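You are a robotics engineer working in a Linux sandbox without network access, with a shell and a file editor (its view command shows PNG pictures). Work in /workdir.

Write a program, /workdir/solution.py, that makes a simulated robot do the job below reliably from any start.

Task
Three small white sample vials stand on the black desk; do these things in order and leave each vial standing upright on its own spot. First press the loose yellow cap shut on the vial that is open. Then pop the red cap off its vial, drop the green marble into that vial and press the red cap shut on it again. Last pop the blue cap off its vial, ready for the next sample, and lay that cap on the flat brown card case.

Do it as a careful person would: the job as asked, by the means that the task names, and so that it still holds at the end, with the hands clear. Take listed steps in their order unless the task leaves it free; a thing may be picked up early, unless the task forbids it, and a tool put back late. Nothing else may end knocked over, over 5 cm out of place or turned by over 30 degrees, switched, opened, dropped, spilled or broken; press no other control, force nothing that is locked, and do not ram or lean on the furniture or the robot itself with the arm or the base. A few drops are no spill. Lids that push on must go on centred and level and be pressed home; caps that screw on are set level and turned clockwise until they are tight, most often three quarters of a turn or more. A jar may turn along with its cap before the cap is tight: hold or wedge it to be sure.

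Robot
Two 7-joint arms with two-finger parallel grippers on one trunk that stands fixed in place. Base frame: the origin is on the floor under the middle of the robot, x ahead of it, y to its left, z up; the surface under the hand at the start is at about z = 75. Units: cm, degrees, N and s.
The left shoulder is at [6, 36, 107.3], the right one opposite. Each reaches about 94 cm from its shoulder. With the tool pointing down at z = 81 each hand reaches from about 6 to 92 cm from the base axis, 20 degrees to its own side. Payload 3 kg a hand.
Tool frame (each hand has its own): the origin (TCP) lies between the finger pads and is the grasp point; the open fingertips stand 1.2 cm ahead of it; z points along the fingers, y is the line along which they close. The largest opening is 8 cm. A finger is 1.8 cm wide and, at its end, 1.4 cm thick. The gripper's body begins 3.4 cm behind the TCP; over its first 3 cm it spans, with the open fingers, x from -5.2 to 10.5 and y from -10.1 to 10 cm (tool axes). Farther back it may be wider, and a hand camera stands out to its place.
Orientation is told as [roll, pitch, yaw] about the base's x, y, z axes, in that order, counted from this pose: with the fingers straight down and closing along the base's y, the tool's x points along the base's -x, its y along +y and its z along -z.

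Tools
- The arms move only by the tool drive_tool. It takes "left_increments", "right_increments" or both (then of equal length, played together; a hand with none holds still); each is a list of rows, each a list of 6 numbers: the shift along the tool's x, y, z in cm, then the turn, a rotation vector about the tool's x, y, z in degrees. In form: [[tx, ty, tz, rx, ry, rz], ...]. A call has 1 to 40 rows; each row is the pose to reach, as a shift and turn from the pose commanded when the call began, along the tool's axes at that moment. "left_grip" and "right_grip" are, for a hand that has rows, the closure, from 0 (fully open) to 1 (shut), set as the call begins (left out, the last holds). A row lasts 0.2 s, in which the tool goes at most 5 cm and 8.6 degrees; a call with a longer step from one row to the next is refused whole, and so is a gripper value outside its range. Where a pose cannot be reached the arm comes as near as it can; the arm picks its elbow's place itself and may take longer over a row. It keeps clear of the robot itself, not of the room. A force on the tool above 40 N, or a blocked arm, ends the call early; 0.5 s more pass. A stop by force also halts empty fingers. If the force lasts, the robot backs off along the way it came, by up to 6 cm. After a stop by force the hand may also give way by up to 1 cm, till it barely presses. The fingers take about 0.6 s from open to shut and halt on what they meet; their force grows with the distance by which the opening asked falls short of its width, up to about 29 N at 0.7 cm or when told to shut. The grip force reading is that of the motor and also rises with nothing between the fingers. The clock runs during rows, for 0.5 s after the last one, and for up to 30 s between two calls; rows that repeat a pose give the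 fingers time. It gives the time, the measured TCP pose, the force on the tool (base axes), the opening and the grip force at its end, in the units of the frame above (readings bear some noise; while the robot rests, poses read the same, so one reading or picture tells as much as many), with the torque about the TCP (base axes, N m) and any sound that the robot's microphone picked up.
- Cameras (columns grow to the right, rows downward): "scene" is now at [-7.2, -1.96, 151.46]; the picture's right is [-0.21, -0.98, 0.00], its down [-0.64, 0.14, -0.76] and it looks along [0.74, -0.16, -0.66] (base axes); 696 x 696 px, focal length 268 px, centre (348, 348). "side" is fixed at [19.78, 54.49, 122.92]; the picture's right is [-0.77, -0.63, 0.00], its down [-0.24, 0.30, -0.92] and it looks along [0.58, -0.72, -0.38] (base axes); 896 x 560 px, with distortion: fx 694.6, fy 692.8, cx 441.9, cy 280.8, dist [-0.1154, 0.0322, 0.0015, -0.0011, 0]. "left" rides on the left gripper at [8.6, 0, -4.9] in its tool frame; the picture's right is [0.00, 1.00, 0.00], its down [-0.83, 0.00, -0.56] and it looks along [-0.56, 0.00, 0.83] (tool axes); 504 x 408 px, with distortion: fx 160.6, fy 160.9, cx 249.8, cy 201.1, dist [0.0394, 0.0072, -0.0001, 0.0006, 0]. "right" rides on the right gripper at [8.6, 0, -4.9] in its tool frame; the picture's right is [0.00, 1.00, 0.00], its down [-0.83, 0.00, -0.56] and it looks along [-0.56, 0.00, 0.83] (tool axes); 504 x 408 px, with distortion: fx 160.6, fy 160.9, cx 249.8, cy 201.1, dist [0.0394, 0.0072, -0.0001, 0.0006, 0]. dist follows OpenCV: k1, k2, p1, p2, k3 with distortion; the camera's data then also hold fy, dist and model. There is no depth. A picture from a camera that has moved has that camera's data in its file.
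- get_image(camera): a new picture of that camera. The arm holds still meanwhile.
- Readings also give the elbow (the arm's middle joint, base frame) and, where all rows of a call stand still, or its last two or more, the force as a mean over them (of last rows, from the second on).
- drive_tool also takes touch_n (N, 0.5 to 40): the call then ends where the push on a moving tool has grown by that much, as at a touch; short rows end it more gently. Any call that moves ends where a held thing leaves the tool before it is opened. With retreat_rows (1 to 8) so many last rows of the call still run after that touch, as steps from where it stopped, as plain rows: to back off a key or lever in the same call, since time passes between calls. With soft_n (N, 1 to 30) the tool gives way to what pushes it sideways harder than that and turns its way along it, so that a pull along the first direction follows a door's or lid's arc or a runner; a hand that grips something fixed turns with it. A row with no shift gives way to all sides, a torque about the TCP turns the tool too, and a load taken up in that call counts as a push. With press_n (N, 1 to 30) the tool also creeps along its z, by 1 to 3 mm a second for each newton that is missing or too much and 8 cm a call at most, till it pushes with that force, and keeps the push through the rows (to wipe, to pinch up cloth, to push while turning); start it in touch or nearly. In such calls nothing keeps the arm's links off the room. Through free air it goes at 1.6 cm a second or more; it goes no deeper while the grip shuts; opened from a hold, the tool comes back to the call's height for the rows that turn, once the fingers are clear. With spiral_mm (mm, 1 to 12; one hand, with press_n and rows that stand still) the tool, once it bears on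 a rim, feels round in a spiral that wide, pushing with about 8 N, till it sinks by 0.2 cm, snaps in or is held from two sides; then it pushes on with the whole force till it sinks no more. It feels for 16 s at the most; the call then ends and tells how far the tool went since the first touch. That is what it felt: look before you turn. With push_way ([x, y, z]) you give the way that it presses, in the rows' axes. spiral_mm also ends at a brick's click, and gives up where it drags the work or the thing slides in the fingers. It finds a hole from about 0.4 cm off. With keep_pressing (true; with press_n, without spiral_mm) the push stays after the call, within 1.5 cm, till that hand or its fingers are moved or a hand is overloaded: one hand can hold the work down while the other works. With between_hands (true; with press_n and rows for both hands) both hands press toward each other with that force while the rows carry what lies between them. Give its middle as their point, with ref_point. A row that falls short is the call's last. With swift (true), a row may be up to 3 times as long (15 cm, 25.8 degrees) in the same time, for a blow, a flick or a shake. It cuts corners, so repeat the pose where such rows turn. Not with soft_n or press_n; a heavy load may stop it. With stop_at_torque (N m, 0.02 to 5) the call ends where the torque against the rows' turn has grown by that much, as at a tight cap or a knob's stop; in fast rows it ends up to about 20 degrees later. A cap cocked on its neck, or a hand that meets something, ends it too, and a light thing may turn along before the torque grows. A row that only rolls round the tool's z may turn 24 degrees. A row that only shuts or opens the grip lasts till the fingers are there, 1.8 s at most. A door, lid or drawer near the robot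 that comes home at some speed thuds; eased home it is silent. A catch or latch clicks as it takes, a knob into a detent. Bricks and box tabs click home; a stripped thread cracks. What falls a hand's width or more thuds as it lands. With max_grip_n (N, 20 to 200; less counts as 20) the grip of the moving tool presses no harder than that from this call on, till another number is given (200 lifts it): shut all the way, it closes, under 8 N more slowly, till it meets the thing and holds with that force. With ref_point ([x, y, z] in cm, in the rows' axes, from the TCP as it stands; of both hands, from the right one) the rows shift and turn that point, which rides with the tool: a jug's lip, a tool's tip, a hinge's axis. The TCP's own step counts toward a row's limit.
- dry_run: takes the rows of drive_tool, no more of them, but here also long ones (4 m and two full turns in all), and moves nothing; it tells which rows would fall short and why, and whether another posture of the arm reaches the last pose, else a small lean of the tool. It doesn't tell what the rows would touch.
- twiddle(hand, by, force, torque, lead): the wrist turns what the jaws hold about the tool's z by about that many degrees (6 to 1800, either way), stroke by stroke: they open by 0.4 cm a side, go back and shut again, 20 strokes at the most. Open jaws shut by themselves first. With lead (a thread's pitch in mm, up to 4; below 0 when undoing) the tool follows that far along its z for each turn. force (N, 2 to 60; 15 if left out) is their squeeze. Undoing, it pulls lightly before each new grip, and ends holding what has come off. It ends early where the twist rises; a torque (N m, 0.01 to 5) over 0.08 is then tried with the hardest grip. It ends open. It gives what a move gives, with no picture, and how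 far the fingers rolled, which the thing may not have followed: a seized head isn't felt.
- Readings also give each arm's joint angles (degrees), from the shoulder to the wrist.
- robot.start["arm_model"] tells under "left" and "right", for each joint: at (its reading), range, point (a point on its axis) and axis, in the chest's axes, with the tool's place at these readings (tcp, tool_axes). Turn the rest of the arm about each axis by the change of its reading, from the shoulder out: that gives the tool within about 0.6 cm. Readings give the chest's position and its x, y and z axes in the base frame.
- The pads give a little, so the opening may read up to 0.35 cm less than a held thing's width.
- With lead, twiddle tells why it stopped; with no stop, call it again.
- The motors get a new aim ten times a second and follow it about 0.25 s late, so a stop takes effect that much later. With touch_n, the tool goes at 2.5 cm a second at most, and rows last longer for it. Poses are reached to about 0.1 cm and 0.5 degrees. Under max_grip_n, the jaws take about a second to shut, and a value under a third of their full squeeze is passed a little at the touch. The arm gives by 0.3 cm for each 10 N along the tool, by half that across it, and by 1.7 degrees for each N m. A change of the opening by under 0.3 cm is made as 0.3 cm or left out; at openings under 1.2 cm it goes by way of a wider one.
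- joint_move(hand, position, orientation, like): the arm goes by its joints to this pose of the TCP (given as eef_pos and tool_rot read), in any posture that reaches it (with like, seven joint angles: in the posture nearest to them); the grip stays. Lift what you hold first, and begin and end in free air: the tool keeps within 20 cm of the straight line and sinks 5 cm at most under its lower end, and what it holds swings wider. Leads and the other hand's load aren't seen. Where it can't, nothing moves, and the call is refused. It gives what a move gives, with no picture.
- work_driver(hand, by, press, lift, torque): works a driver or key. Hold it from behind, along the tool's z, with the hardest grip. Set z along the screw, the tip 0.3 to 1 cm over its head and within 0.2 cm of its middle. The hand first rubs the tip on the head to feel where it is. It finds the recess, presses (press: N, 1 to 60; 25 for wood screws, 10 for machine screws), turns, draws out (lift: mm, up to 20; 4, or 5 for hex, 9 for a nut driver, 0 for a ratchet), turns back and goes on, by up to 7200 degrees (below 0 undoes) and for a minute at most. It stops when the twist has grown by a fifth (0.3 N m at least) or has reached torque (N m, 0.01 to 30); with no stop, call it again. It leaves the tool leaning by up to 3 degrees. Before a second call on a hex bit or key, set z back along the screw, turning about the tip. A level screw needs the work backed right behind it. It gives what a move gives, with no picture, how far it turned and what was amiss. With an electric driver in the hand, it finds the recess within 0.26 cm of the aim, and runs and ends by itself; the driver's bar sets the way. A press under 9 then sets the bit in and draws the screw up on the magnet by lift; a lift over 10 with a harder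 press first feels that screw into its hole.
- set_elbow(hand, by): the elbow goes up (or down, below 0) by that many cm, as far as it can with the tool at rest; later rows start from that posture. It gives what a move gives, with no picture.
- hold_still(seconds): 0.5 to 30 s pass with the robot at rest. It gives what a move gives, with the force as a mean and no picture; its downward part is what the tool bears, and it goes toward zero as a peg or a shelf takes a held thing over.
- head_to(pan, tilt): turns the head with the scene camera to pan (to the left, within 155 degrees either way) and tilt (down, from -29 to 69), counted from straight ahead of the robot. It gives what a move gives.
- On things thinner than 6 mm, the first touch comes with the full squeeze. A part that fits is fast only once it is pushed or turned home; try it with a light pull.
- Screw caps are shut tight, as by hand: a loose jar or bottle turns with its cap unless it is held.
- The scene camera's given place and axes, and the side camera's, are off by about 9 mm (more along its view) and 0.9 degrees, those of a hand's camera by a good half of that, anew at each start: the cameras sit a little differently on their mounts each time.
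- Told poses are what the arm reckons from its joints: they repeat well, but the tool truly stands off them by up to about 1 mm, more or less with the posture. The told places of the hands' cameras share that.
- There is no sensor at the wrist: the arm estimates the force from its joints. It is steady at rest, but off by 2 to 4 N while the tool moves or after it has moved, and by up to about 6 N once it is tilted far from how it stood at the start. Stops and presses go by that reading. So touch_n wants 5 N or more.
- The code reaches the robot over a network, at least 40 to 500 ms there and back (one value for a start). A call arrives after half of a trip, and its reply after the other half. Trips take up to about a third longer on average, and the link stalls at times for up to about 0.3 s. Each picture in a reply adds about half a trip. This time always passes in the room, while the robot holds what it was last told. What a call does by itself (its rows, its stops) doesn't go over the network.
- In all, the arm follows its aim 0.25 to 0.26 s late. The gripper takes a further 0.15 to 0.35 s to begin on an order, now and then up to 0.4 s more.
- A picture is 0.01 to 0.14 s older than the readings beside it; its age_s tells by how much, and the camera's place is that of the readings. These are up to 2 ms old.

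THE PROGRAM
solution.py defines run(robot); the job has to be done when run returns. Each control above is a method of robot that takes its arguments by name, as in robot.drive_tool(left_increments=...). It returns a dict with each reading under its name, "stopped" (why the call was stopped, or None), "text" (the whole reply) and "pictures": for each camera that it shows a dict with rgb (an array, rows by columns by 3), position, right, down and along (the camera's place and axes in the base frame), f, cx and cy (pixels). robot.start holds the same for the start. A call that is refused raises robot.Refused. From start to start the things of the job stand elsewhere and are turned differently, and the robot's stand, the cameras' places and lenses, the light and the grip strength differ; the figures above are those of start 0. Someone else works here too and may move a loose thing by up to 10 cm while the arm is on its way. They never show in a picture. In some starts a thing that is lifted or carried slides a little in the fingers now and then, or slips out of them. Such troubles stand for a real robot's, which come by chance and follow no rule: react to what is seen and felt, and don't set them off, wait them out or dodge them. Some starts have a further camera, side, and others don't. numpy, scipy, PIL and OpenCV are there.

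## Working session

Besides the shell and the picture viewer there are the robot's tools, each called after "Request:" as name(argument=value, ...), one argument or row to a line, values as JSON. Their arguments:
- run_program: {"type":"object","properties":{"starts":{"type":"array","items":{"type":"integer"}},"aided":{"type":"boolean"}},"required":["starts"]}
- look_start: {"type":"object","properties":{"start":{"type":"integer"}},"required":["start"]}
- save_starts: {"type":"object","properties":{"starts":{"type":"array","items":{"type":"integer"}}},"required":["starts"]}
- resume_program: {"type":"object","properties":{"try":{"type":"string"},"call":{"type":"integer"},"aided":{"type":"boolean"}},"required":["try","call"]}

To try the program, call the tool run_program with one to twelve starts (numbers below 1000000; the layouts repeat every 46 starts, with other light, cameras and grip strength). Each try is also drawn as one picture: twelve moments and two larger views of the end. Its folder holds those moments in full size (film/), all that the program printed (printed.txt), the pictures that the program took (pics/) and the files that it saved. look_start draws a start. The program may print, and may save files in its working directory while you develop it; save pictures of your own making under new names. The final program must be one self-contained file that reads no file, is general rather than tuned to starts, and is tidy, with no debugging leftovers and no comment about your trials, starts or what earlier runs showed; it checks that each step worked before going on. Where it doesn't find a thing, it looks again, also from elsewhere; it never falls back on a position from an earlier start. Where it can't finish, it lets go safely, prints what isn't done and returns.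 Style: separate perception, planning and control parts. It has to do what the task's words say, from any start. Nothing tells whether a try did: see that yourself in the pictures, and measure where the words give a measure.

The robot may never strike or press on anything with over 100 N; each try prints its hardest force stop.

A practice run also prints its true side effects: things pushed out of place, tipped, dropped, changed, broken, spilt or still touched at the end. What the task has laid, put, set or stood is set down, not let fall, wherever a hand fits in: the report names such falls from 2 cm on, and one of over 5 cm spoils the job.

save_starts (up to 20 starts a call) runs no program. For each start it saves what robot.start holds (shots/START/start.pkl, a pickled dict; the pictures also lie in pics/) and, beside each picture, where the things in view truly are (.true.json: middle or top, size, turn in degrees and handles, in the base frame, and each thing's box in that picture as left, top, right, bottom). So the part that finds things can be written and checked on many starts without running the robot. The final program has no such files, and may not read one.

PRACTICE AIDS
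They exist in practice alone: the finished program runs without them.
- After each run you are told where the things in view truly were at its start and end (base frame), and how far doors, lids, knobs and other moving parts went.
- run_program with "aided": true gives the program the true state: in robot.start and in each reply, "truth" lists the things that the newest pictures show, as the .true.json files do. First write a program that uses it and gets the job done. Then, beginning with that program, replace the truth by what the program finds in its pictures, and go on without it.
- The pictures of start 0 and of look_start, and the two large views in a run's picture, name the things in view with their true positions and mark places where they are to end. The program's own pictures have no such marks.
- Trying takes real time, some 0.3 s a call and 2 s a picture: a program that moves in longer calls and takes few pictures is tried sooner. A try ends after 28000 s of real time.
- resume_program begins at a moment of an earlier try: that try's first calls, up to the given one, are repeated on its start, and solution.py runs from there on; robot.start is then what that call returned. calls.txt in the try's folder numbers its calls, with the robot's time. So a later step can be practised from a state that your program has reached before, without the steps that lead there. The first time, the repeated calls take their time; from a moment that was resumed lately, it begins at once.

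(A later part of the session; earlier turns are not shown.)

```bash
cd /workdir; cat src/p0_head.py src/p1_body.py
```

```text
"""Sample vials: shut the yellow cap, put the marble under the red one, lay the blue one on the card case.

The file has five parts: the robot's body (kinematics and shape), perception, planning, control
and the job itself. Units are cm, degrees and N; places are in the base frame unless said otherwise.
"""
import itertools
from collections import namedtuple

import cv2
import numpy as np
from scipy.ndimage import binary_dilation, label, map_coordinates
from scipy.optimize import least_squares
from scipy.spatial import ConvexHull
from scipy.spatial.distance import cdist
from scipy.spatial.transform import Rotation
from scipy.special import softmax

HANDS = ("left", "right")
COLOURS = ("yellow", "red", "blue")
UP = np.array([0.0, 0.0, 1.0])
LEVEL = np.array([1.0, 1.0, 0.0])

Shape = namedtuple("Shape", "radius height")
SHAPES = {"vial": Shape(1.2, 4.0), "cap": Shape(1.3, 0.9), "marble": Shape(0.8, 1.6)}
CARD_SIZE = np.array([6.5, 9.0, 1.2])
DESK_HEIGHT = 75.0
WORKING_REACH = 65.0    # how far ahead of the robot the search for the things begins


class Setback(Exception):
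    """A step did not go as planned; it may work when tried afresh."""


def combinations(*values):
    """One array for each list of values; together they run through all combinations."""
    return [grid.ravel() for grid in np.meshgrid(*values, indexing="ij")]


def shape_of(name):
    return SHAPES[name.split()[-1]]


# ======================================================================================
# The robot's body
# ======================================================================================

Pose = namedtuple("Pose", "position rotation")
Box = namedtuple("Box", "centre half axes")

TOOL_DOWN = np.diag([-1.0, 1.0, -1.0])
FULL_OPENING = 8.0
CAMERA_SEAT = np.array([8.6, 0.0, -4.9])    # in the tool frame
CAMERA_AXES = np.array([[0.0, -0.826, -0.563], [1.0, 0.0, 0.0], [0.0, -0.563, 0.826]])
SIGHT_LINE = np.array([-0.42, 0.0, 0.91])   # a direction in the tool frame that the camera sees well
CORNERS = np.array(list(itertools.product((-1, 1), repeat=3)))


def other(hand):
    return HANDS[1 - HANDS.index(hand)]


def turn(vector):
    """Rotation matrix of a rotation vector in degrees."""
    return Rotation.from_rotvec(vector, degrees=True).as_matrix()


def heading(azimuth):
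    """Level unit vector(s) at an azimuth."""
    angle = np.radians(azimuth)
    return np.stack([np.cos(angle), np.sin(angle), np.zeros_like(angle)], axis=-1)


def attitude(facing, lean):
    """Tool rotation(s) with the camera toward an azimuth. A positive lean brings the camera on top."""
    ahead, angle = heading(facing), np.radians(lean)[..., None]
    x, z = ahead * np.cos(angle) + UP * np.sin(angle), ahead * np.sin(angle) - UP * np.cos(angle)
    return np.stack([x, np.cross(z, x), z], axis=-1)


def ahead_of(rotation):
    """The level direction that the hand faces."""
    return np.cross(UP, rotation[..., 1])


def azimuth_of(vector):
    return np.degrees(np.arctan2(vector[..., 1], vector[..., 0]))


def lean_of(rotation):
    return np.degrees(np.arcsin(rotation[..., 2, 0]))


def shifted(pose, shift):
    return Pose(pose.position + shift, pose.rotation)


def spin_between(start, end):
    """The rotation vector, about the first pose's own axes, that turns it like the second."""
    return Rotation.from_matrix(start.rotation.T @ end.rotation).as_rotvec(degrees=True)


def between(start, end, step, twist):
    """Poses on the straight way from start (left out) to end, at most step cm and twist degrees apart."""
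    shift, spin = end.position - start.position, spin_between(start, end)
    count = int(np.ceil(max(np.linalg.norm(shift) / step, np.linalg.norm(spin) / twist, 1)))
    return [Pose(start.position + part * shift, start.rotation @ turn(part * spin))
            for part in np.arange(1, count + 1) / count]


def box(centre, half, pitch=0.0):
    return Box(np.array(centre, float), np.array(half, float), turn([0, pitch, 0]))


PALM = [
    box((0, 0, -4.3), (1.85, 10.1, 0.9)),
    box((0, 0, -6.1), (2.2, 10.1, 0.9)),
    box((0, 0, -8.0), (2.6, 10.1, 1.0)),
    box((0, 0, -10.1), (3.1, 10.1, 1.1)),
    box((-4.0, 0, -6.7), (1.2, 2.2, 1.9)),        # housing on the back of the hand
    box((9.5, 0, -7.2), (1.3, 1.4, 1.35), -34),   # camera
    box((5.4, 0, -8.7), (3.3, 0.6, 0.6), -22),    # camera stalk
    box((0, 0, -14.0), (4.4, 4.4, 3.0)),          # last link of the arm
    box((0, 0, -13.2), (3.0, 9.5, 2.2)),
]


def shanks(opening):
    return [box((0, side * (opening / 2 + 1.55), -2.1), (1.05, 1.05, 1.3)) for side in (-1, 1)]


def pads(opening):
    return [box((0, side * (opening / 2 + 0.7), 0.25), (0.88, 0.7, 0.9)) for side in (-1, 1)]


def hand_boxes(opening):
    """The shape of a hand in its tool frame."""
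    return PALM + shanks(opening) + pads(opening)


def tip_drop(lean):
    """How far the fingertips' lowest point lies under the TCP when the hand leans."""
    angle = np.radians(np.abs(lean))
    return 1.2 * np.cos(angle) + 0.9 * np.sin(angle) - 0.08 * np.sin(2 * angle)


def box_corners(boxes):
    return np.vstack([(CORNERS * part.half) @ part.axes.T + part.centre for part in boxes])


def box_edges(boxes, spacing=1.0):
    """Points along the edges of the boxes."""
    points = []
    for part in boxes:
        ticks = [np.linspace(-half, half, int(2 * half / spacing) + 2) for half in part.half]
        grid = np.stack(np.meshgrid(*ticks), axis=-1).reshape(-1, 3)
        on_edge = np.isclose(np.abs(grid), part.half).sum(axis=1) >= 2
        points.append(grid[on_edge] @ part.axes.T + part.centre)
    return np.vstack(points)


def box_distance(boxes, points):
    """Signed distance of each point from the nearest box."""
    nearest = np.full(points.shape[:-1], np.inf)
    for part in boxes:
        outside = np.abs((points - part.centre) @ part.axes) - part.half
        distance = np.linalg.norm(np.maximum(outside, 0), axis=-1) + np.minimum(outside.max(axis=-1), 0)
        nearest = np.minimum(nearest, distance)
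    return nearest


class Arm:
    """Kinematics of one arm. All methods take a batch of postures or poses."""

    LINK_RADII = np.array([5.2, 5.3, 3.5, 4.5, 6.2, 6.2, 6.5, 4.8, 4.6, 4.8])
    REACHING = np.array([0.0, 30.0, 0.0, 90.0, 0.0, 60.0, 0.0])
    LEVER = 20.0

    def __init__(self, start, hand):
        model, chest = start["arm_model"][hand], np.array(start["chest position"])
        self.zero = np.array(model["at"])
        self.low, self.high = np.array(model["range"]).T
        self.points = np.array(model["point"]) + chest
        self.axes = np.array(model["axis"])
        self.axes /= np.linalg.norm(self.axes, axis=1, keepdims=True)
        self.tool = Pose(np.array(model["tcp"]) + chest,
                         Rotation.from_matrix(np.array(model["tool_axes"]).T).as_matrix())
        self.shoulder = self.points[0]
        self.span = np.linalg.norm(np.diff(self.points[[0, 3, 4]], axis=0), axis=1).sum()
        self.inward = -np.sign(self.shoulder[1])

    def forward(self, joints):
        """The tool's poses, and a point and the direction of every joint axis."""
        rotation = np.tile(np.eye(3), (len(joints), 1, 1))
        offset = np.zeros((len(joints), 3))
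        points, axes = [], []
        for point, axis, angle in zip(self.points, self.axes, np.radians(joints - self.zero).T):
            points.append(rotation @ point + offset)
            axes.append(rotation @ axis)
            skew = np.cross(np.eye(3), axis)
            rotation = rotation @ (np.eye(3) + np.multiply.outer(np.sin(angle), skew)
                                   + np.multiply.outer(1 - np.cos(angle), skew @ skew))
            offset = points[-1] - rotation @ point
        tool = Pose(rotation @ self.tool.position + offset, rotation @ self.tool.rotation)
        return tool, np.stack(points, axis=1), np.stack(axes, axis=1)

    def pose(self, joints):
        """The tool's pose for a single posture."""
        tool = self.forward(joints[None])[0]
        return Pose(tool.position[0], tool.rotation[0])

    def refine(self, poses, joints, steps, free_roll=False):
        """Inverse kinematics from the given postures, keeping the elbow's swivel: joints and what they miss by."""
        low, high, swivel = self.low + 3, self.high - 3, joints[:, 2]
        if free_roll:
            low[6], high[6] = -np.inf, np.inf
        for step in range(steps + 1):
            tool, points, axes = self.forward(joints)
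            twist = Rotation.from_matrix(poses.rotation @ tool.rotation.transpose(0, 2, 1)).as_rotvec()
            error = np.hstack([poses.position - tool.position, self.LEVER * twist])
            miss = np.linalg.norm(error, axis=1)
            if step == steps:
                return joints, miss
            effect = np.concatenate([np.cross(axes, tool.position[:, None] - points), self.LEVER * axes], axis=2)
            drift = np.zeros_like(joints)
            if step < steps / 2:
                drift[:, 2] = 0.3 * np.radians(swivel - joints[:, 2])
            system = effect.transpose(0, 2, 1) @ effect + (0.1 + 2 * miss)[:, None, None] * np.eye(6)
            wanted = error - np.einsum("nji,nj->ni", effect, drift)
            change = np.degrees(drift + (effect @ np.linalg.solve(system, wanted[..., None]))[..., 0])
            change *= 20 / np.maximum(20, np.abs(change).max(axis=1, keepdims=True))
            joints = np.clip(joints + change, low, high)

    def solve(self, poses, swivel=0.0):
        """Natural postures for the poses, with the elbow up or swivelled aside, and what they miss by."""
        joints = np.tile(self.REACHING, (len(poses.position), 1))
        joints[:, 2] = swivel
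        joints = self.refine(poses, joints, 24, free_roll=True)[0]
        joints[:, 2] = swivel
        middle = (self.low[6] + self.high[6]) / 2
        joints[:, 6] = (joints[:, 6] - middle + 180) % 360 - 180 + middle
        return self.refine(poses, joints, 24)

    def links(self, joints):
        """Centres of the balls (LINK_RADII) that cover the forearm and the wrist."""
        tool, points, axes = self.forward(joints)
        elbow, wrist, fingers = points[:, 3], points[:, 4], tool.rotation[:, :, 2]
        forearm = axes[:, 4] * np.sign(np.sum(axes[:, 4] * (wrist - elbow), axis=1, keepdims=True))
        side = axes[:, 5] * self.inward
        knuckle = tool.position + fingers * np.sum((wrist - tool.position) * fingers, axis=1, keepdims=True)
        return np.stack([wrist, wrist + 8 * side, wrist - 9 * forearm + 9 * side, wrist - 16 * forearm + 5 * side,
                         wrist - 22 * forearm, wrist - 30 * forearm, elbow,
                         knuckle, knuckle - 4 * fingers, (wrist + knuckle) / 2], axis=1)

    def strain(self, joints):
        """Cost of each posture from its nearness to the arm's full stretch and to the ends of its joints' ranges."""
        stretch = self.span - np.linalg.norm(self.forward(joints)[1][:, 4] - self.shoulder, axis=1)
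        play = np.minimum(joints - self.low, self.high - joints).min(axis=1)
        return 6 * np.exp(-stretch / 0.6) + 4 * np.exp(-play / 6)
```

```bash
cd /workdir; cat src/p2_scene.py src/p3_plan.py
```

```text
# ---- what is known ----

Load = namedtuple("Load", "name centre lean")   # a held thing: centre in the tool frame, lean that makes it level


class Places(dict):
    """The centre of each thing that is known to rest somewhere."""

    def __missing__(self, name):
        raise Setback(f"the place of the {name} is not known")


class Scene:
    """What is known of the desk and the things on it."""

    TALL_RADIUS = 1.0
    UNMAPPED_HEIGHT = 22.0    # the hands stay this far over the desk until they have seen what stands on it

    def __init__(self):
        self.desk = DESK_HEIGHT
        self.places = Places()
        self.yaws = {}                  # how the card case is turned, and the axis of a cap that stands on its edge
        self.tracks = {}                # the sightings of each thing since it last moved
        self.last_places = {}           # where each thing was when it was lost from view
        self.loads = dict.fromkeys(HANDS)
        self.shut = {"red", "blue"}     # the colours of the caps that sit on their vials
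        self.homes = {}                 # the places before any thing was handled
        self.tall = np.zeros((0, 3))    # points of tall things nearby
        self.furniture = []             # boxes round large things

    @property
    def floor(self):
        return self.desk + (0.0 if self.homes else self.UNMAPPED_HEIGHT)

    @property
    def leeway(self):
        """How far off its known place a thing may seem to be that has not moved."""
        return 0.9 if self.homes else 3.0

    def ground(self):
        """Where things are and were, so where the desk is free of furniture."""
        return np.array([*self.homes.values(), *self.places.values()] or [[WORKING_REACH, 0.0, self.desk]])

    def middle(self):
        return np.append((self.ground().min(axis=0) + self.ground().max(axis=0))[:2] / 2, self.desk)

    def open_vials(self):
        return [f"{colour} vial" for colour in COLOURS if colour not in self.shut]

    def rise(self, name):
        """The height of a thing's centre over what it rests on."""
        return shape_of(name).radius if name in self.yaws else shape_of(name).height / 2

    def may_be_on_edge(self, cap):
        """Whether a cap has left its place and has not been seen lying flat since."""
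        return cap in self.last_places and (cap not in self.places or cap in self.yaws)

    def top(self, name):
        return self.places[name] + UP * shape_of(name).height / 2

    def forget(self, name):
        if name in self.places:
            self.last_places[name] = self.places[name]
        for record in (self.places, self.yaws, self.tracks):
            record.pop(name, None)

    def expect(self, name, centre):
        self.forget(name)
        self.places[name] = centre

    def seat_cap(self, colour):
        self.shut.add(colour)
        self.expect(f"{colour} cap", self.top(f"{colour} vial") + UP * SHAPES["cap"].height / 2)

    def over_vial(self, point, vial):
        return vial in self.places and np.linalg.norm((point - self.places[vial]) * LEVEL) < SHAPES["vial"].radius

    def over_card(self, point, inset=0.0):
        return "card" in self.places and all(
            np.abs((point - self.places["card"]) @ turn([0, 0, self.yaws["card"]]))[:2] < CARD_SIZE[:2] / 2 - inset)

    def bearers(self, foot):
        """The things that a foot point lies on."""
        vials = [f"{colour} vial" for colour in COLOURS]
        return [vial for vial in vials if self.over_vial(foot, vial)] + ["card"] * self.over_card(foot)

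    def in_vial(self, name, vial):
        return name in self.places and self.over_vial(self.places[name], vial)

    def on_card(self, name):
        return (name in self.places and name not in self.yaws
                and self.over_card(self.places[name], shape_of(name).radius / 2))


# ======================================================================================
# Planning
# ======================================================================================

Stance = namedtuple("Stance", "hand pose joints")

FINGER_ROOM = 2.0     # by how much the open fingers are wider than what they take
TIP_GAP = 0.12        # between the fingertips and what a thing stands on
HOVER = 6.5           # height over a grip from which the hand comes down
DESCENT = (HOVER, 2.0, 0.0)    # the heights over a grip from which the hand looks at the thing
LIFT = 2.5            # height over its seat at which a load is carried off and brought in
PEEK = 3.5            # how far a load stands back from its goal so that the camera sees both
BACK_OFF = 5.0        # distance from which the hand that holds a vial slides in


def opening_for(name):
    return 2 * shape_of(name).radius + FINGER_ROOM


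def level_lean(lean, axis):
    """The lean at which a thing lies level that was gripped at this lean, lying flat or (with an axis) on its edge."""
    return lean if axis is None else lean - 90 * np.sign(lean - 10)


def same_axis(first, second):
    """Whether two findings of a thing both have it flat, or both on its edge and turned alike."""
    return first is second or None not in (first, second) and abs((first - second + 90) % 180 - 90) < 15


def pinch(foot, facing, lean, outreach=0.0):
    """Poses that take a thing with the lowest part of the pads, just over the point that it stands on."""
    angle = np.radians(np.abs(lean))
    reach = 0.7 * np.sign(lean) * np.maximum(1.2 * np.sin(angle) - 0.9 * np.cos(angle), 0) + outreach
    rise = tip_drop(lean) + TIP_GAP
    return Pose(foot - heading(facing) * reach[:, None] + UP * rise[:, None], attitude(facing, lean))


def resting_pose(load, foot, rotation):
    """The tool pose(s) at which the load, or else the fingers, just touch down with the load over the foot point."""
    shape, lean, offset = shape_of(load.name), lean_of(rotation), rotation @ load.centre
    tilt = np.radians(np.abs(lean - load.lean)) * (load.name != "marble")
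    rise = np.maximum(shape.height / 2 * np.cos(tilt) + shape.radius * np.sin(tilt) - offset[..., 2], tip_drop(lean))
    return Pose(foot - offset * LEVEL + np.multiply.outer(rise, UP), rotation)


def delivery_detours(rotation):
    """Shifts from where a load touches down: to right above it, and to where it stands back from there."""
    return [UP * LIFT, UP * LIFT - PEEK * ahead_of(rotation)]


def carrying_path(load, start, end, facings, cruise, upright):
    """Poses that lift the load's underside to a height, take it across and lower it, and how far each has turned.

    The hand turns from the one facing to the other while it crosses; it may come upright for that.
    """
    first, last = (pose.position + pose.rotation @ load.centre for pose in (start, end))
    leans, cruise = [lean_of(pose.rotation) for pose in (start, end)], cruise + shape_of(load.name).height / 2
    crossing = max(np.linalg.norm((last - first) * LEVEL) / 0.8, np.ptp(facings) / 2.5, np.ptp(leans) / 2.5, 1)
    knots = np.cumsum([0, abs(cruise - first[2]) + 0.01, crossing + 30 * upright, abs(cruise - last[2]) + 0.01])
    steps = np.linspace(0, knots[-1], int(knots[-1]) + 2)[1:]
    part = np.interp(steps, knots, [0, 0, 1, 1])
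    centres = first + np.outer(part, last - first)
    centres[:, 2] = np.interp(steps, knots, [first[2], cruise, cruise, last[2]])
    turned, lean = part, np.interp(part, [0, 1], leans)
    if upright:
        turned = np.interp(part, [0.15, 0.85], [0, 1])
        lean = np.interp(part, [0, 0.3, 0.7, 1], [leans[0], 0, 0, leans[1]])
    rotations = attitude(np.interp(turned, [0, 1], facings), lean)
    return Pose(centres - rotations @ load.centre, rotations), turned


def balls(centres, radius, comfort):
    """Obstacles as rows of centre, radius and the gap that is comfortable."""
    return np.column_stack([centres, np.broadcast_to(radius, len(centres)), np.full(len(centres), comfort)])


def cylinder_balls(centre, shape):
    core = min(shape.radius, shape.height / 2)
    axis = centre + np.outer(np.linspace(-1, 1, 4) * (shape.height / 2 - core), UP)
    rim = centre + UP * (shape.height / 2 - 0.2) + heading(np.arange(0, 360, 45)) * (shape.radius - 0.2)
    return np.vstack([balls(axis, core, 2.0), balls(rim, 0.3, 2.0)])


def card_points(centre, yaw, inset, spacing):
    """A grid of points over the card case, at the height of the given centre."""
    ticks = [np.linspace(-half, half, 2 * int(np.ceil(half / spacing)) + 1) for half in CARD_SIZE[:2] / 2 - inset]
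    across, lengthwise = combinations(*ticks)
    return centre + np.outer(across, heading(yaw)) + np.outer(lengthwise, heading(yaw + 90))


def card_balls(centre, yaw):
    return balls(card_points(centre, yaw, CARD_SIZE[2] / 2, 0.8), CARD_SIZE[2] / 2, 1.2)


def outside(hull, points):
    """How far the points lie outside a hull on the floor plan."""
    return (points[..., :2] @ hull.equations[:, :2].T + hull.equations[:, 2]).max(axis=-1)


def unease(gap, comfort):
    """Cost of passing something at a gap: nothing from the comfortable gap on, endless at a touch."""
    return np.where(gap > 0.2, 2 * np.maximum(comfort / np.maximum(gap, 0.2) - 1, 0) ** 2, np.inf)


def tilt_cost(tilt):
    return np.where(np.abs(tilt) < 32, (tilt / 16) ** 2, np.inf)


class Planner:
    """Chooses hands, attitudes and routes that keep clear of the desk, the things and the other arm."""

    SWINGS = np.concatenate([np.arange(-12.0, 13.0, 3.0), np.arange(18.0, 343.0, 12.0)])
    GRIP_LEANS = np.array([-24.0, -12.0, 0.0, 12.0, 24.0, 33.0, 39.0, 42.0, 44.0, 46.0, 48.5, 51.0])
    HOLD_LEANS = np.array([52.0, 58.0])
    PULL_LEANS = np.array([58.0, 64.0, 70.0])
    HOLD_OFFSET = (0.6, 2.7)    # the TCP stands this far behind a held vial's axis and over the desk
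    SWIVELS = (0.0, -30.0, 30.0)
    CRUISE_HEIGHTS = (2.5, 4.5, 6.5, 8.0, 10.0, 13.0)
    TURNING_COST = 0.025        # for each degree that a joint turns while the hand carries something
    PALM_CORNERS = box_corners(PALM)

    def __init__(self, arms, scene, postures):
        self.arms, self.scene, self.postures = arms, scene, postures
        self.shunned = []    # tool poses at which something went wrong

    # ---- what is in the way ----

    def obstacles(self, *ignored):
        """The things on the desk but the ignored ones."""
        parts = [balls(self.scene.tall, self.scene.TALL_RADIUS, 3.5)]
        for name, centre in self.scene.places.items():
            if name not in ignored:
                parts.append(card_balls(centre, self.scene.yaws[name]) if name == "card"
                             else cylinder_balls(centre, shape_of(name)))
        return np.vstack(parts)

    def arm_balls(self, hand):
        arm, joints = self.arms[hand], self.postures[hand]
        pose = arm.pose(joints)
        shell = box_edges(hand_boxes(4.0), 2.5) @ pose.rotation.T + pose.position
        return np.vstack([balls(shell, 0.5, 2.0), balls(arm.links(joints[None])[0], arm.LINK_RADII, 2.0)])

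    def palm_corners(self, poses):
        return self.PALM_CORNERS @ poses.rotation.transpose(0, 2, 1) + poses.position[:, None]

    def outline(self, hand, joints):
        """Points that span the floor plan of the palm, then of the wrist, then of the rest of the arm."""
        arm = self.arms[hand]
        rims = arm.links(joints)[:, :, None] + arm.LINK_RADII[:, None, None] * heading(np.arange(0, 360, 45))
        return (self.palm_corners(arm.forward(joints)[0]),
                rims[:, :2].reshape(len(joints), -1, 3), rims[:, 2:].reshape(len(joints), -1, 3))

    def known_ground(self, *more):
        """The floor plan between the shoulders and the things that were seen; furniture may stand beyond it."""
        shoulders = [arm.shoulder for arm in self.arms.values()]
        return ConvexHull(np.vstack([shoulders, self.scene.ground(), self.scene.tall, *more])[:, :2])

    def risk(self, hand, joints, poses, boxes, obstacles, caution=1.0):
        """Cost of each posture from its nearness to the obstacles, to the furniture and to the desk."""
        arm = self.arms[hand]
        links = arm.links(joints)
        centres, radii, comfort = obstacles[:, :3], obstacles[:, 3], obstacles[:, 4] * caution
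        gaps = np.min([cdist(links[:, k], centres) - radius for k, radius in enumerate(arm.LINK_RADII)], axis=0)
        near = np.nonzero(cdist(poses.position, centres) < 20 + radii + comfort)
        local = np.einsum("nji,nj->ni", poses.rotation[near[0]], centres[near[1]] - poses.position[near[0]])
        gaps[near] = np.minimum(gaps[near], box_distance(boxes, local))
        palm = self.palm_corners(poses)
        room = np.hstack([box_distance(self.scene.furniture, palm),
                          box_distance(self.scene.furniture, links) - arm.LINK_RADII])
        return (unease(gaps - radii, comfort).max(axis=1, initial=0) + unease(room.min(axis=1), 1.8 * caution)
                + unease(palm[..., 2].min(axis=1) - self.scene.floor, 0.9 * caution)
                + unease((links[..., 2] - arm.LINK_RADII).min(axis=1) - self.scene.floor, 1.2 * caution))

    def rate(self, hand, poses, detours, boxes, obstacles):
        """Cost and best posture for each pose; the worst of the pose and its shifts by the detours counts."""
        costs, joints = zip(*[self.rate_swivel(hand, poses, swivel, detours, boxes, obstacles)
                              for swivel in self.SWIVELS])
        costs = np.array(costs) + np.abs(self.SWIVELS)[:, None] / 20
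        best = costs.argmin(axis=0), np.arange(costs.shape[1])
        costs, joints = costs[best], np.array(joints)[best]
        for pose in self.shunned:
            near = np.linalg.norm((poses.position - pose.position) * LEVEL, axis=1) < BACK_OFF + 1
            costs += 3 * (near & (np.sum(poses.rotation * pose.rotation, axis=(1, 2)) > 2.85))
        return costs, joints

    def rate_swivel(self, hand, poses, swivel, detours, boxes, obstacles):
        arm, ground = self.arms[hand], self.known_ground()
        joints, miss = arm.solve(poses, swivel)
        costs = np.where(miss < 0.3, 0.0, np.inf)
        for detour in [0.0] + detours:
            usable = np.isfinite(costs)
            if not usable.any():
                break
            moved = Pose((poses.position + detour)[usable], poses.rotation[usable])
            posture, miss = arm.refine(moved, joints[usable], 8)
            strain = np.where(miss < 0.1, arm.strain(posture), np.inf)
            exposure = sum(0.4 * np.maximum(outside(ground, part).max(axis=1) - 4, 0)
                           for part in self.outline(hand, posture)[:2])
            costs[usable] = np.maximum(costs[usable],
                                       strain + exposure + self.risk(hand, posture, moved, boxes, obstacles))
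        return costs, joints

    def blindness(self, poses, name):
        """Cost of each grip from the things that would hide the named one from the camera as the hand comes down."""
        target, things = self.scene.places[name], self.obstacles(name, "card")
        eyes = poses.position + poses.rotation @ CAMERA_SEAT + np.multiply.outer(DESCENT, UP)[:, None]
        lines = eyes + np.multiply.outer(np.linspace(0, 0.8, 9), target - eyes)
        things = things[np.linalg.norm(things[:, :3] - target, axis=1) < 15]
        gaps = (cdist(lines.reshape(-1, 3), things[:, :3]) - things[:, 3]).min(axis=1, initial=np.inf)
        return 4 * (gaps.reshape(-1, len(poses.position)).min(axis=0) < shape_of(name).radius)

    def bearing(self, hand, point):
        """The azimuth of a point from the hand's shoulder."""
        return azimuth_of(point - self.arms[hand].shoulder)

    @staticmethod
    def stance(hand, poses, joints, index):
        return Stance(hand, Pose(poses.position[index], poses.rotation[index]), joints[index])

    @staticmethod
    def cheapest(options, purpose):
        """The plan of the cheapest of the options, which are (cost, plan)."""
        cost, plan = min(options, key=lambda option: option[0])
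        if not np.isfinite(cost):
            raise Setback(f"no way to {purpose}")
        return plan

    # ---- grips ----

    def rate_contact(self, hand, poses, detours, name, foot):
        """Cost and posture for each pose at which the fingers stand open round a thing that rests on the foot point."""
        return self.rate(hand, poses, detours, hand_boxes(opening_for(name)),
                         self.obstacles(name, *self.scene.bearers(foot)))

    def pick(self, name, goals, level):
        """The grip from which the same hand can bring a thing, level or not, to one of the goals (the best first)."""
        foot, axis = self.scene.places[name] - UP * self.scene.rise(name), self.scene.yaws.get(name)
        outreaches = [0.0, 0.3, 0.55] if name == "marble" else [0.0]
        put_swing, put_lean = combinations(self.SWINGS, self.GRIP_LEANS)
        options = []
        for hand in HANDS:
            facings = self.bearing(hand, foot) + self.SWINGS if axis is None else [axis, axis + 180]
            facing, lean, outreach = combinations(facings, self.GRIP_LEANS, outreaches)
            grips = pinch(foot, facing, lean, outreach)
            costs, joints = self.rate_contact(hand, grips, [UP * HOVER], name, foot)
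            tilt = level_lean(lean, axis)[:, None] - put_lean
            tilting = np.where(tilt == 0, 0, np.inf) if level else tilt_cost(tilt)
            onward = np.inf
            for rank, goal in enumerate(goals):
                puts = pinch(goal, self.bearing(hand, goal) + put_swing, put_lean)
                put_costs, put_joints = self.rate_contact(hand, puts, delivery_detours(puts.rotation), name, goal)
                turning = self.TURNING_COST * cdist(joints, put_joints, "chebyshev")
                onward = np.minimum(onward, (put_costs + tilting + turning).min(axis=1) + 3 * min(rank, 1))
            costs += onward + self.blindness(grips, name) + ((lean - 38) / 35) ** 2 + (outreach / 0.25) ** 2
            options.append((costs.min(), self.stance(hand, grips, joints, costs.argmin())))
        return self.cheapest(options, f"take the {name} to its place")

    def put(self, hand, load, goals, penalties, level=False):
        """The stance that brings a load down, level or not, on one of the goals (foot points), and that goal."""
        leans = [load.lean] + [lean for lean in self.GRIP_LEANS if 3 < abs(lean - load.lean) < 32 and not level]
        index, swing, lean = combinations(np.arange(len(goals)), self.SWINGS, leans)
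        poses = resting_pose(load, goals[index], attitude(self.bearing(hand, goals[index]) + swing, lean))
        costs, joints = self.rate_contact(hand, poses, delivery_detours(poses.rotation), load.name, goals[0])
        turning = self.TURNING_COST * np.abs(joints - self.postures[hand]).max(axis=1)
        costs += penalties[index] + tilt_cost(lean - load.lean) + turning
        best = costs.argmin()
        return self.cheapest([(costs[best], (self.stance(hand, poses, joints, best), goals[index[best]]))],
                             f"put the {load.name} down")

    def pop(self, colour):
        """Stances of the hand that holds a vial and of the one that pulls its cap, facing each other."""
        vial, cap = f"{colour} vial", f"{colour} cap"
        mouth, obstacles = self.scene.top(vial), self.obstacles(vial, cap)
        hold_facing, hold_lean = combinations(np.arange(-180.0, 180.0, 5.0), self.HOLD_LEANS)
        pull_facing, pull_lean = combinations(np.arange(-180.0, 180.0, 5.0), self.PULL_LEANS)
        back, height = self.HOLD_OFFSET
        holds = Pose(mouth - back * heading(hold_facing) + (height - SHAPES["vial"].height) * UP,
                     attitude(hold_facing, hold_lean))
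        pulls = pinch(mouth, pull_facing, pull_lean)
        skew = np.abs((pull_facing - hold_facing[:, None]) % 360 - 180)
        crowding, gaps = np.full(skew.shape, np.inf), {}
        for i, j in zip(*np.nonzero(skew <= 40)):
            key = (hold_lean[i], pull_lean[j], skew[i, j])
            if key not in gaps:
                gaps[key] = self.hand_gap(Pose(holds.position[i], holds.rotation[i]),
                                          Pose(pulls.position[j], pulls.rotation[j]))
            crowding[i, j] = unease(gaps[key], 2.0)
        retreat, boxes, options = -BACK_OFF * heading(hold_facing), hand_boxes(opening_for(cap)), []
        for holder, puller in (HANDS, HANDS[::-1]):
            hold_costs, hold_joints = self.rate(holder, holds, [retreat / 2, retreat, retreat + UP * HOVER],
                                                boxes, obstacles)
            pull_costs, pull_joints = self.rate(puller, pulls, [UP * HOVER], boxes, obstacles)
            costs = hold_costs[:, None] + pull_costs + crowding
            i, j = np.unravel_index(costs.argmin(), costs.shape)
            options.append((costs[i, j], (self.stance(holder, holds, hold_joints, i),
                                          self.stance(puller, pulls, pull_joints, j))))
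        return self.cheapest(options, f"get both hands to the {vial}")

    @staticmethod
    def hand_gap(hold, pull):
        """The least gap between the two hands, pads left out, before and after a cap has come off."""
        boxes = PALM + shanks(opening_for("cap"))
        shell = box_edges(boxes)
        return min(box_distance(boxes, (shell @ a.rotation.T + a.position - b.position) @ b.rotation).min()
                   for raised in (pull, shifted(pull, UP * 1.5)) for a, b in ((hold, raised), (raised, hold)))

    # ---- places to put a thing ----

    def free_spots(self, near):
        """Foot points on the desk among the things, clear of all of them, and what speaks against each."""
        others, things = self.obstacles(), ConvexHull(self.scene.ground()[:, :2])
        east, north = combinations(*[np.arange(-16.0, 16.1, 2.0)] * 2)
        spots = np.column_stack([near[0] + east, near[1] + north, np.full(len(east), self.scene.desk)])
        room = (cdist(spots[:, :2], others[:, :2]) - others[:, 3]).min(axis=1)
        penalties = unease(room - 2.0, 2.5) + unease(1.0 - outside(things, spots), 1.5) + np.hypot(east, north) / 6
        keep = np.argsort(penalties)[:16]
        return spots[keep], penalties[keep]

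    def card_spots(self):
        """Foot points on the card case at which a cap lies on it, and what speaks against each."""
        top = self.scene.places["card"] + UP * CARD_SIZE[2] / 2
        spots = np.vstack([card_points(top, self.scene.yaws["card"], SHAPES["cap"].radius + margin, spacing)
                           for margin, spacing in ((0.4, 1.6), (0.0, 4.0))])
        return spots, np.linalg.norm(spots - top, axis=1) ** 2 / 3

    # ---- free motion ----

    def nearby(self, stance, shift):
        """The stance shifted, in the same kind of posture."""
        pose = shifted(stance.pose, shift)
        joints = self.arms[stance.hand].refine(Pose(pose.position[None], pose.rotation[None]), stance.joints[None], 12)
        return Stance(stance.hand, pose, joints[0][0])

    def parking(self, hand):
        """A stance high up before the shoulder, out of the way of the work."""
        arm = self.arms[hand]
        position = arm.shoulder + [38.0, 5.0 * arm.inward, 2.0]
        joints = arm.solve(Pose(position[None], TOOL_DOWN[None]))[0][0]
        joints[6] = np.clip(self.postures[hand][6], arm.low[6] + 10, arm.high[6] - 10)
        return Stance(hand, arm.pose(joints), joints)

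    def viewpoint(self, hand, target, swing, lean, height):
        """A stance from which the hand's camera sees the target. It faces about swing degrees off the arm's line."""
        offsets, backs = combinations(np.arange(-45.0, 46.0, 15.0), np.arange(0.0, 21.0, 4.0))
        bearing = self.bearing(hand, target)
        rotations = attitude(bearing + swing + offsets, np.full(len(offsets), lean))
        sight = rotations @ SIGHT_LINE
        eyes = target + sight * (height / sight[:, 2:]) - np.outer(backs, heading(bearing))
        poses = Pose(eyes - rotations @ CAMERA_SEAT, rotations)
        costs, joints = self.rate(hand, poses, [], hand_boxes(FULL_OPENING), self.obstacles())
        costs += (offsets / 30) ** 2 + (backs / 8) ** 2
        return self.cheapest([(costs.min(), self.stance(hand, poses, joints, costs.argmin()))], "look at the desk")

    def surroundings(self, hand, opening):
        """The shape of a hand with its load, and all that it must keep off on its way."""
        load = self.scene.loads[hand]
        boxes = hand_boxes(opening) + ([box(load.centre, [0.8 * shape_of(load.name).radius] * 3)] if load else [])
        return boxes, np.vstack([self.obstacles(), self.arm_balls(other(hand))])

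    def ferry(self, start, goal, opening):
        """Closely spaced stances that carry the load straight to a stance, as low as is safe, or else None."""
        hand, arm, here = goal.hand, self.arms[goal.hand], self.postures[goal.hand]
        swept = arm.forward(np.linspace(here, goal.joints, 30))[0].rotation
        swept[[0, -1]] = start.rotation, goal.pose.rotation
        facings = np.unwrap(azimuth_of(ahead_of(swept)), period=360)[[0, -1]]
        most_strain = arm.strain(np.array([here, goal.joints])).max() + 2.5
        boxes, obstacles = self.surroundings(hand, opening)
        options = []
        for height, upright in itertools.product(self.CRUISE_HEIGHTS, {False, np.ptp(facings) > 90}):
            path, turned = carrying_path(self.scene.loads[hand], start, goal.pose, facings,
                                         self.scene.desk + height, upright)
            joints, miss = arm.refine(path, here + np.outer(turned, goal.joints - here), 16)
            smooth = miss.max() < 0.1 and np.abs(np.diff(np.vstack([here, joints]), axis=0)).max() < 12
            strain = arm.strain(joints)
            cost = np.sum(self.risk(hand, joints, path, boxes, obstacles) + strain
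                          + 0.1 * (path.position[:, 2] - self.scene.desk))
            if smooth and strain.max() < most_strain and np.isfinite(cost):
                options.append((cost, [self.stance(hand, path, joints, index) for index in range(len(joints))]))
        return self.cheapest(options, "carry it") if options else None

    def route(self, goal, opening):
        """Postures to pass on the way to a stance, with the joints turning evenly from one to the next.

        The arm keeps off the obstacles, and within the floor plan that its two end postures span.
        """
        hand, arm, here = goal.hand, self.arms[goal.hand], self.postures[goal.hand]
        boxes, obstacles = self.surroundings(hand, opening)
        ground = self.known_ground(*np.concatenate(self.outline(hand, np.array([here, goal.joints])), axis=1))

        def leg_cost(start, end):
            count = int(np.ceil(np.abs(end - start).max() / 3))
            if count == 0:
                return 0.0
            joints = start + np.outer(np.arange(0.5, count) / count, end - start)
            beyond = np.maximum(outside(ground, np.concatenate(self.outline(hand, joints), axis=1)).max(axis=1), 0)
            risk = self.risk(hand, joints, arm.forward(joints)[0], boxes, obstacles, caution=1.6)
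            return np.sum(0.3 + risk + 2 * beyond ** 2)

        def lifts(stance):
            homeward = -heading(self.bearing(hand, stance.pose.position))
            raised = [self.nearby(stance, UP * up + homeward * back).joints
                      for up, back in ((4, 0), (4, 7), (10, 4), (18, 8), (20, 18), (28, 12))]
            return [(joints, leg_cost(stance.joints, joints)) for joints in [stance.joints] + raised]

        pairs = itertools.product(lifts(Stance(hand, arm.pose(here), here)), lifts(goal))
        return self.cheapest([(first + leg_cost(leave, arrive) + last, [leave, arrive, goal.joints])
                              for (leave, first), (arrive, last) in pairs], f"move the {hand} hand")
```

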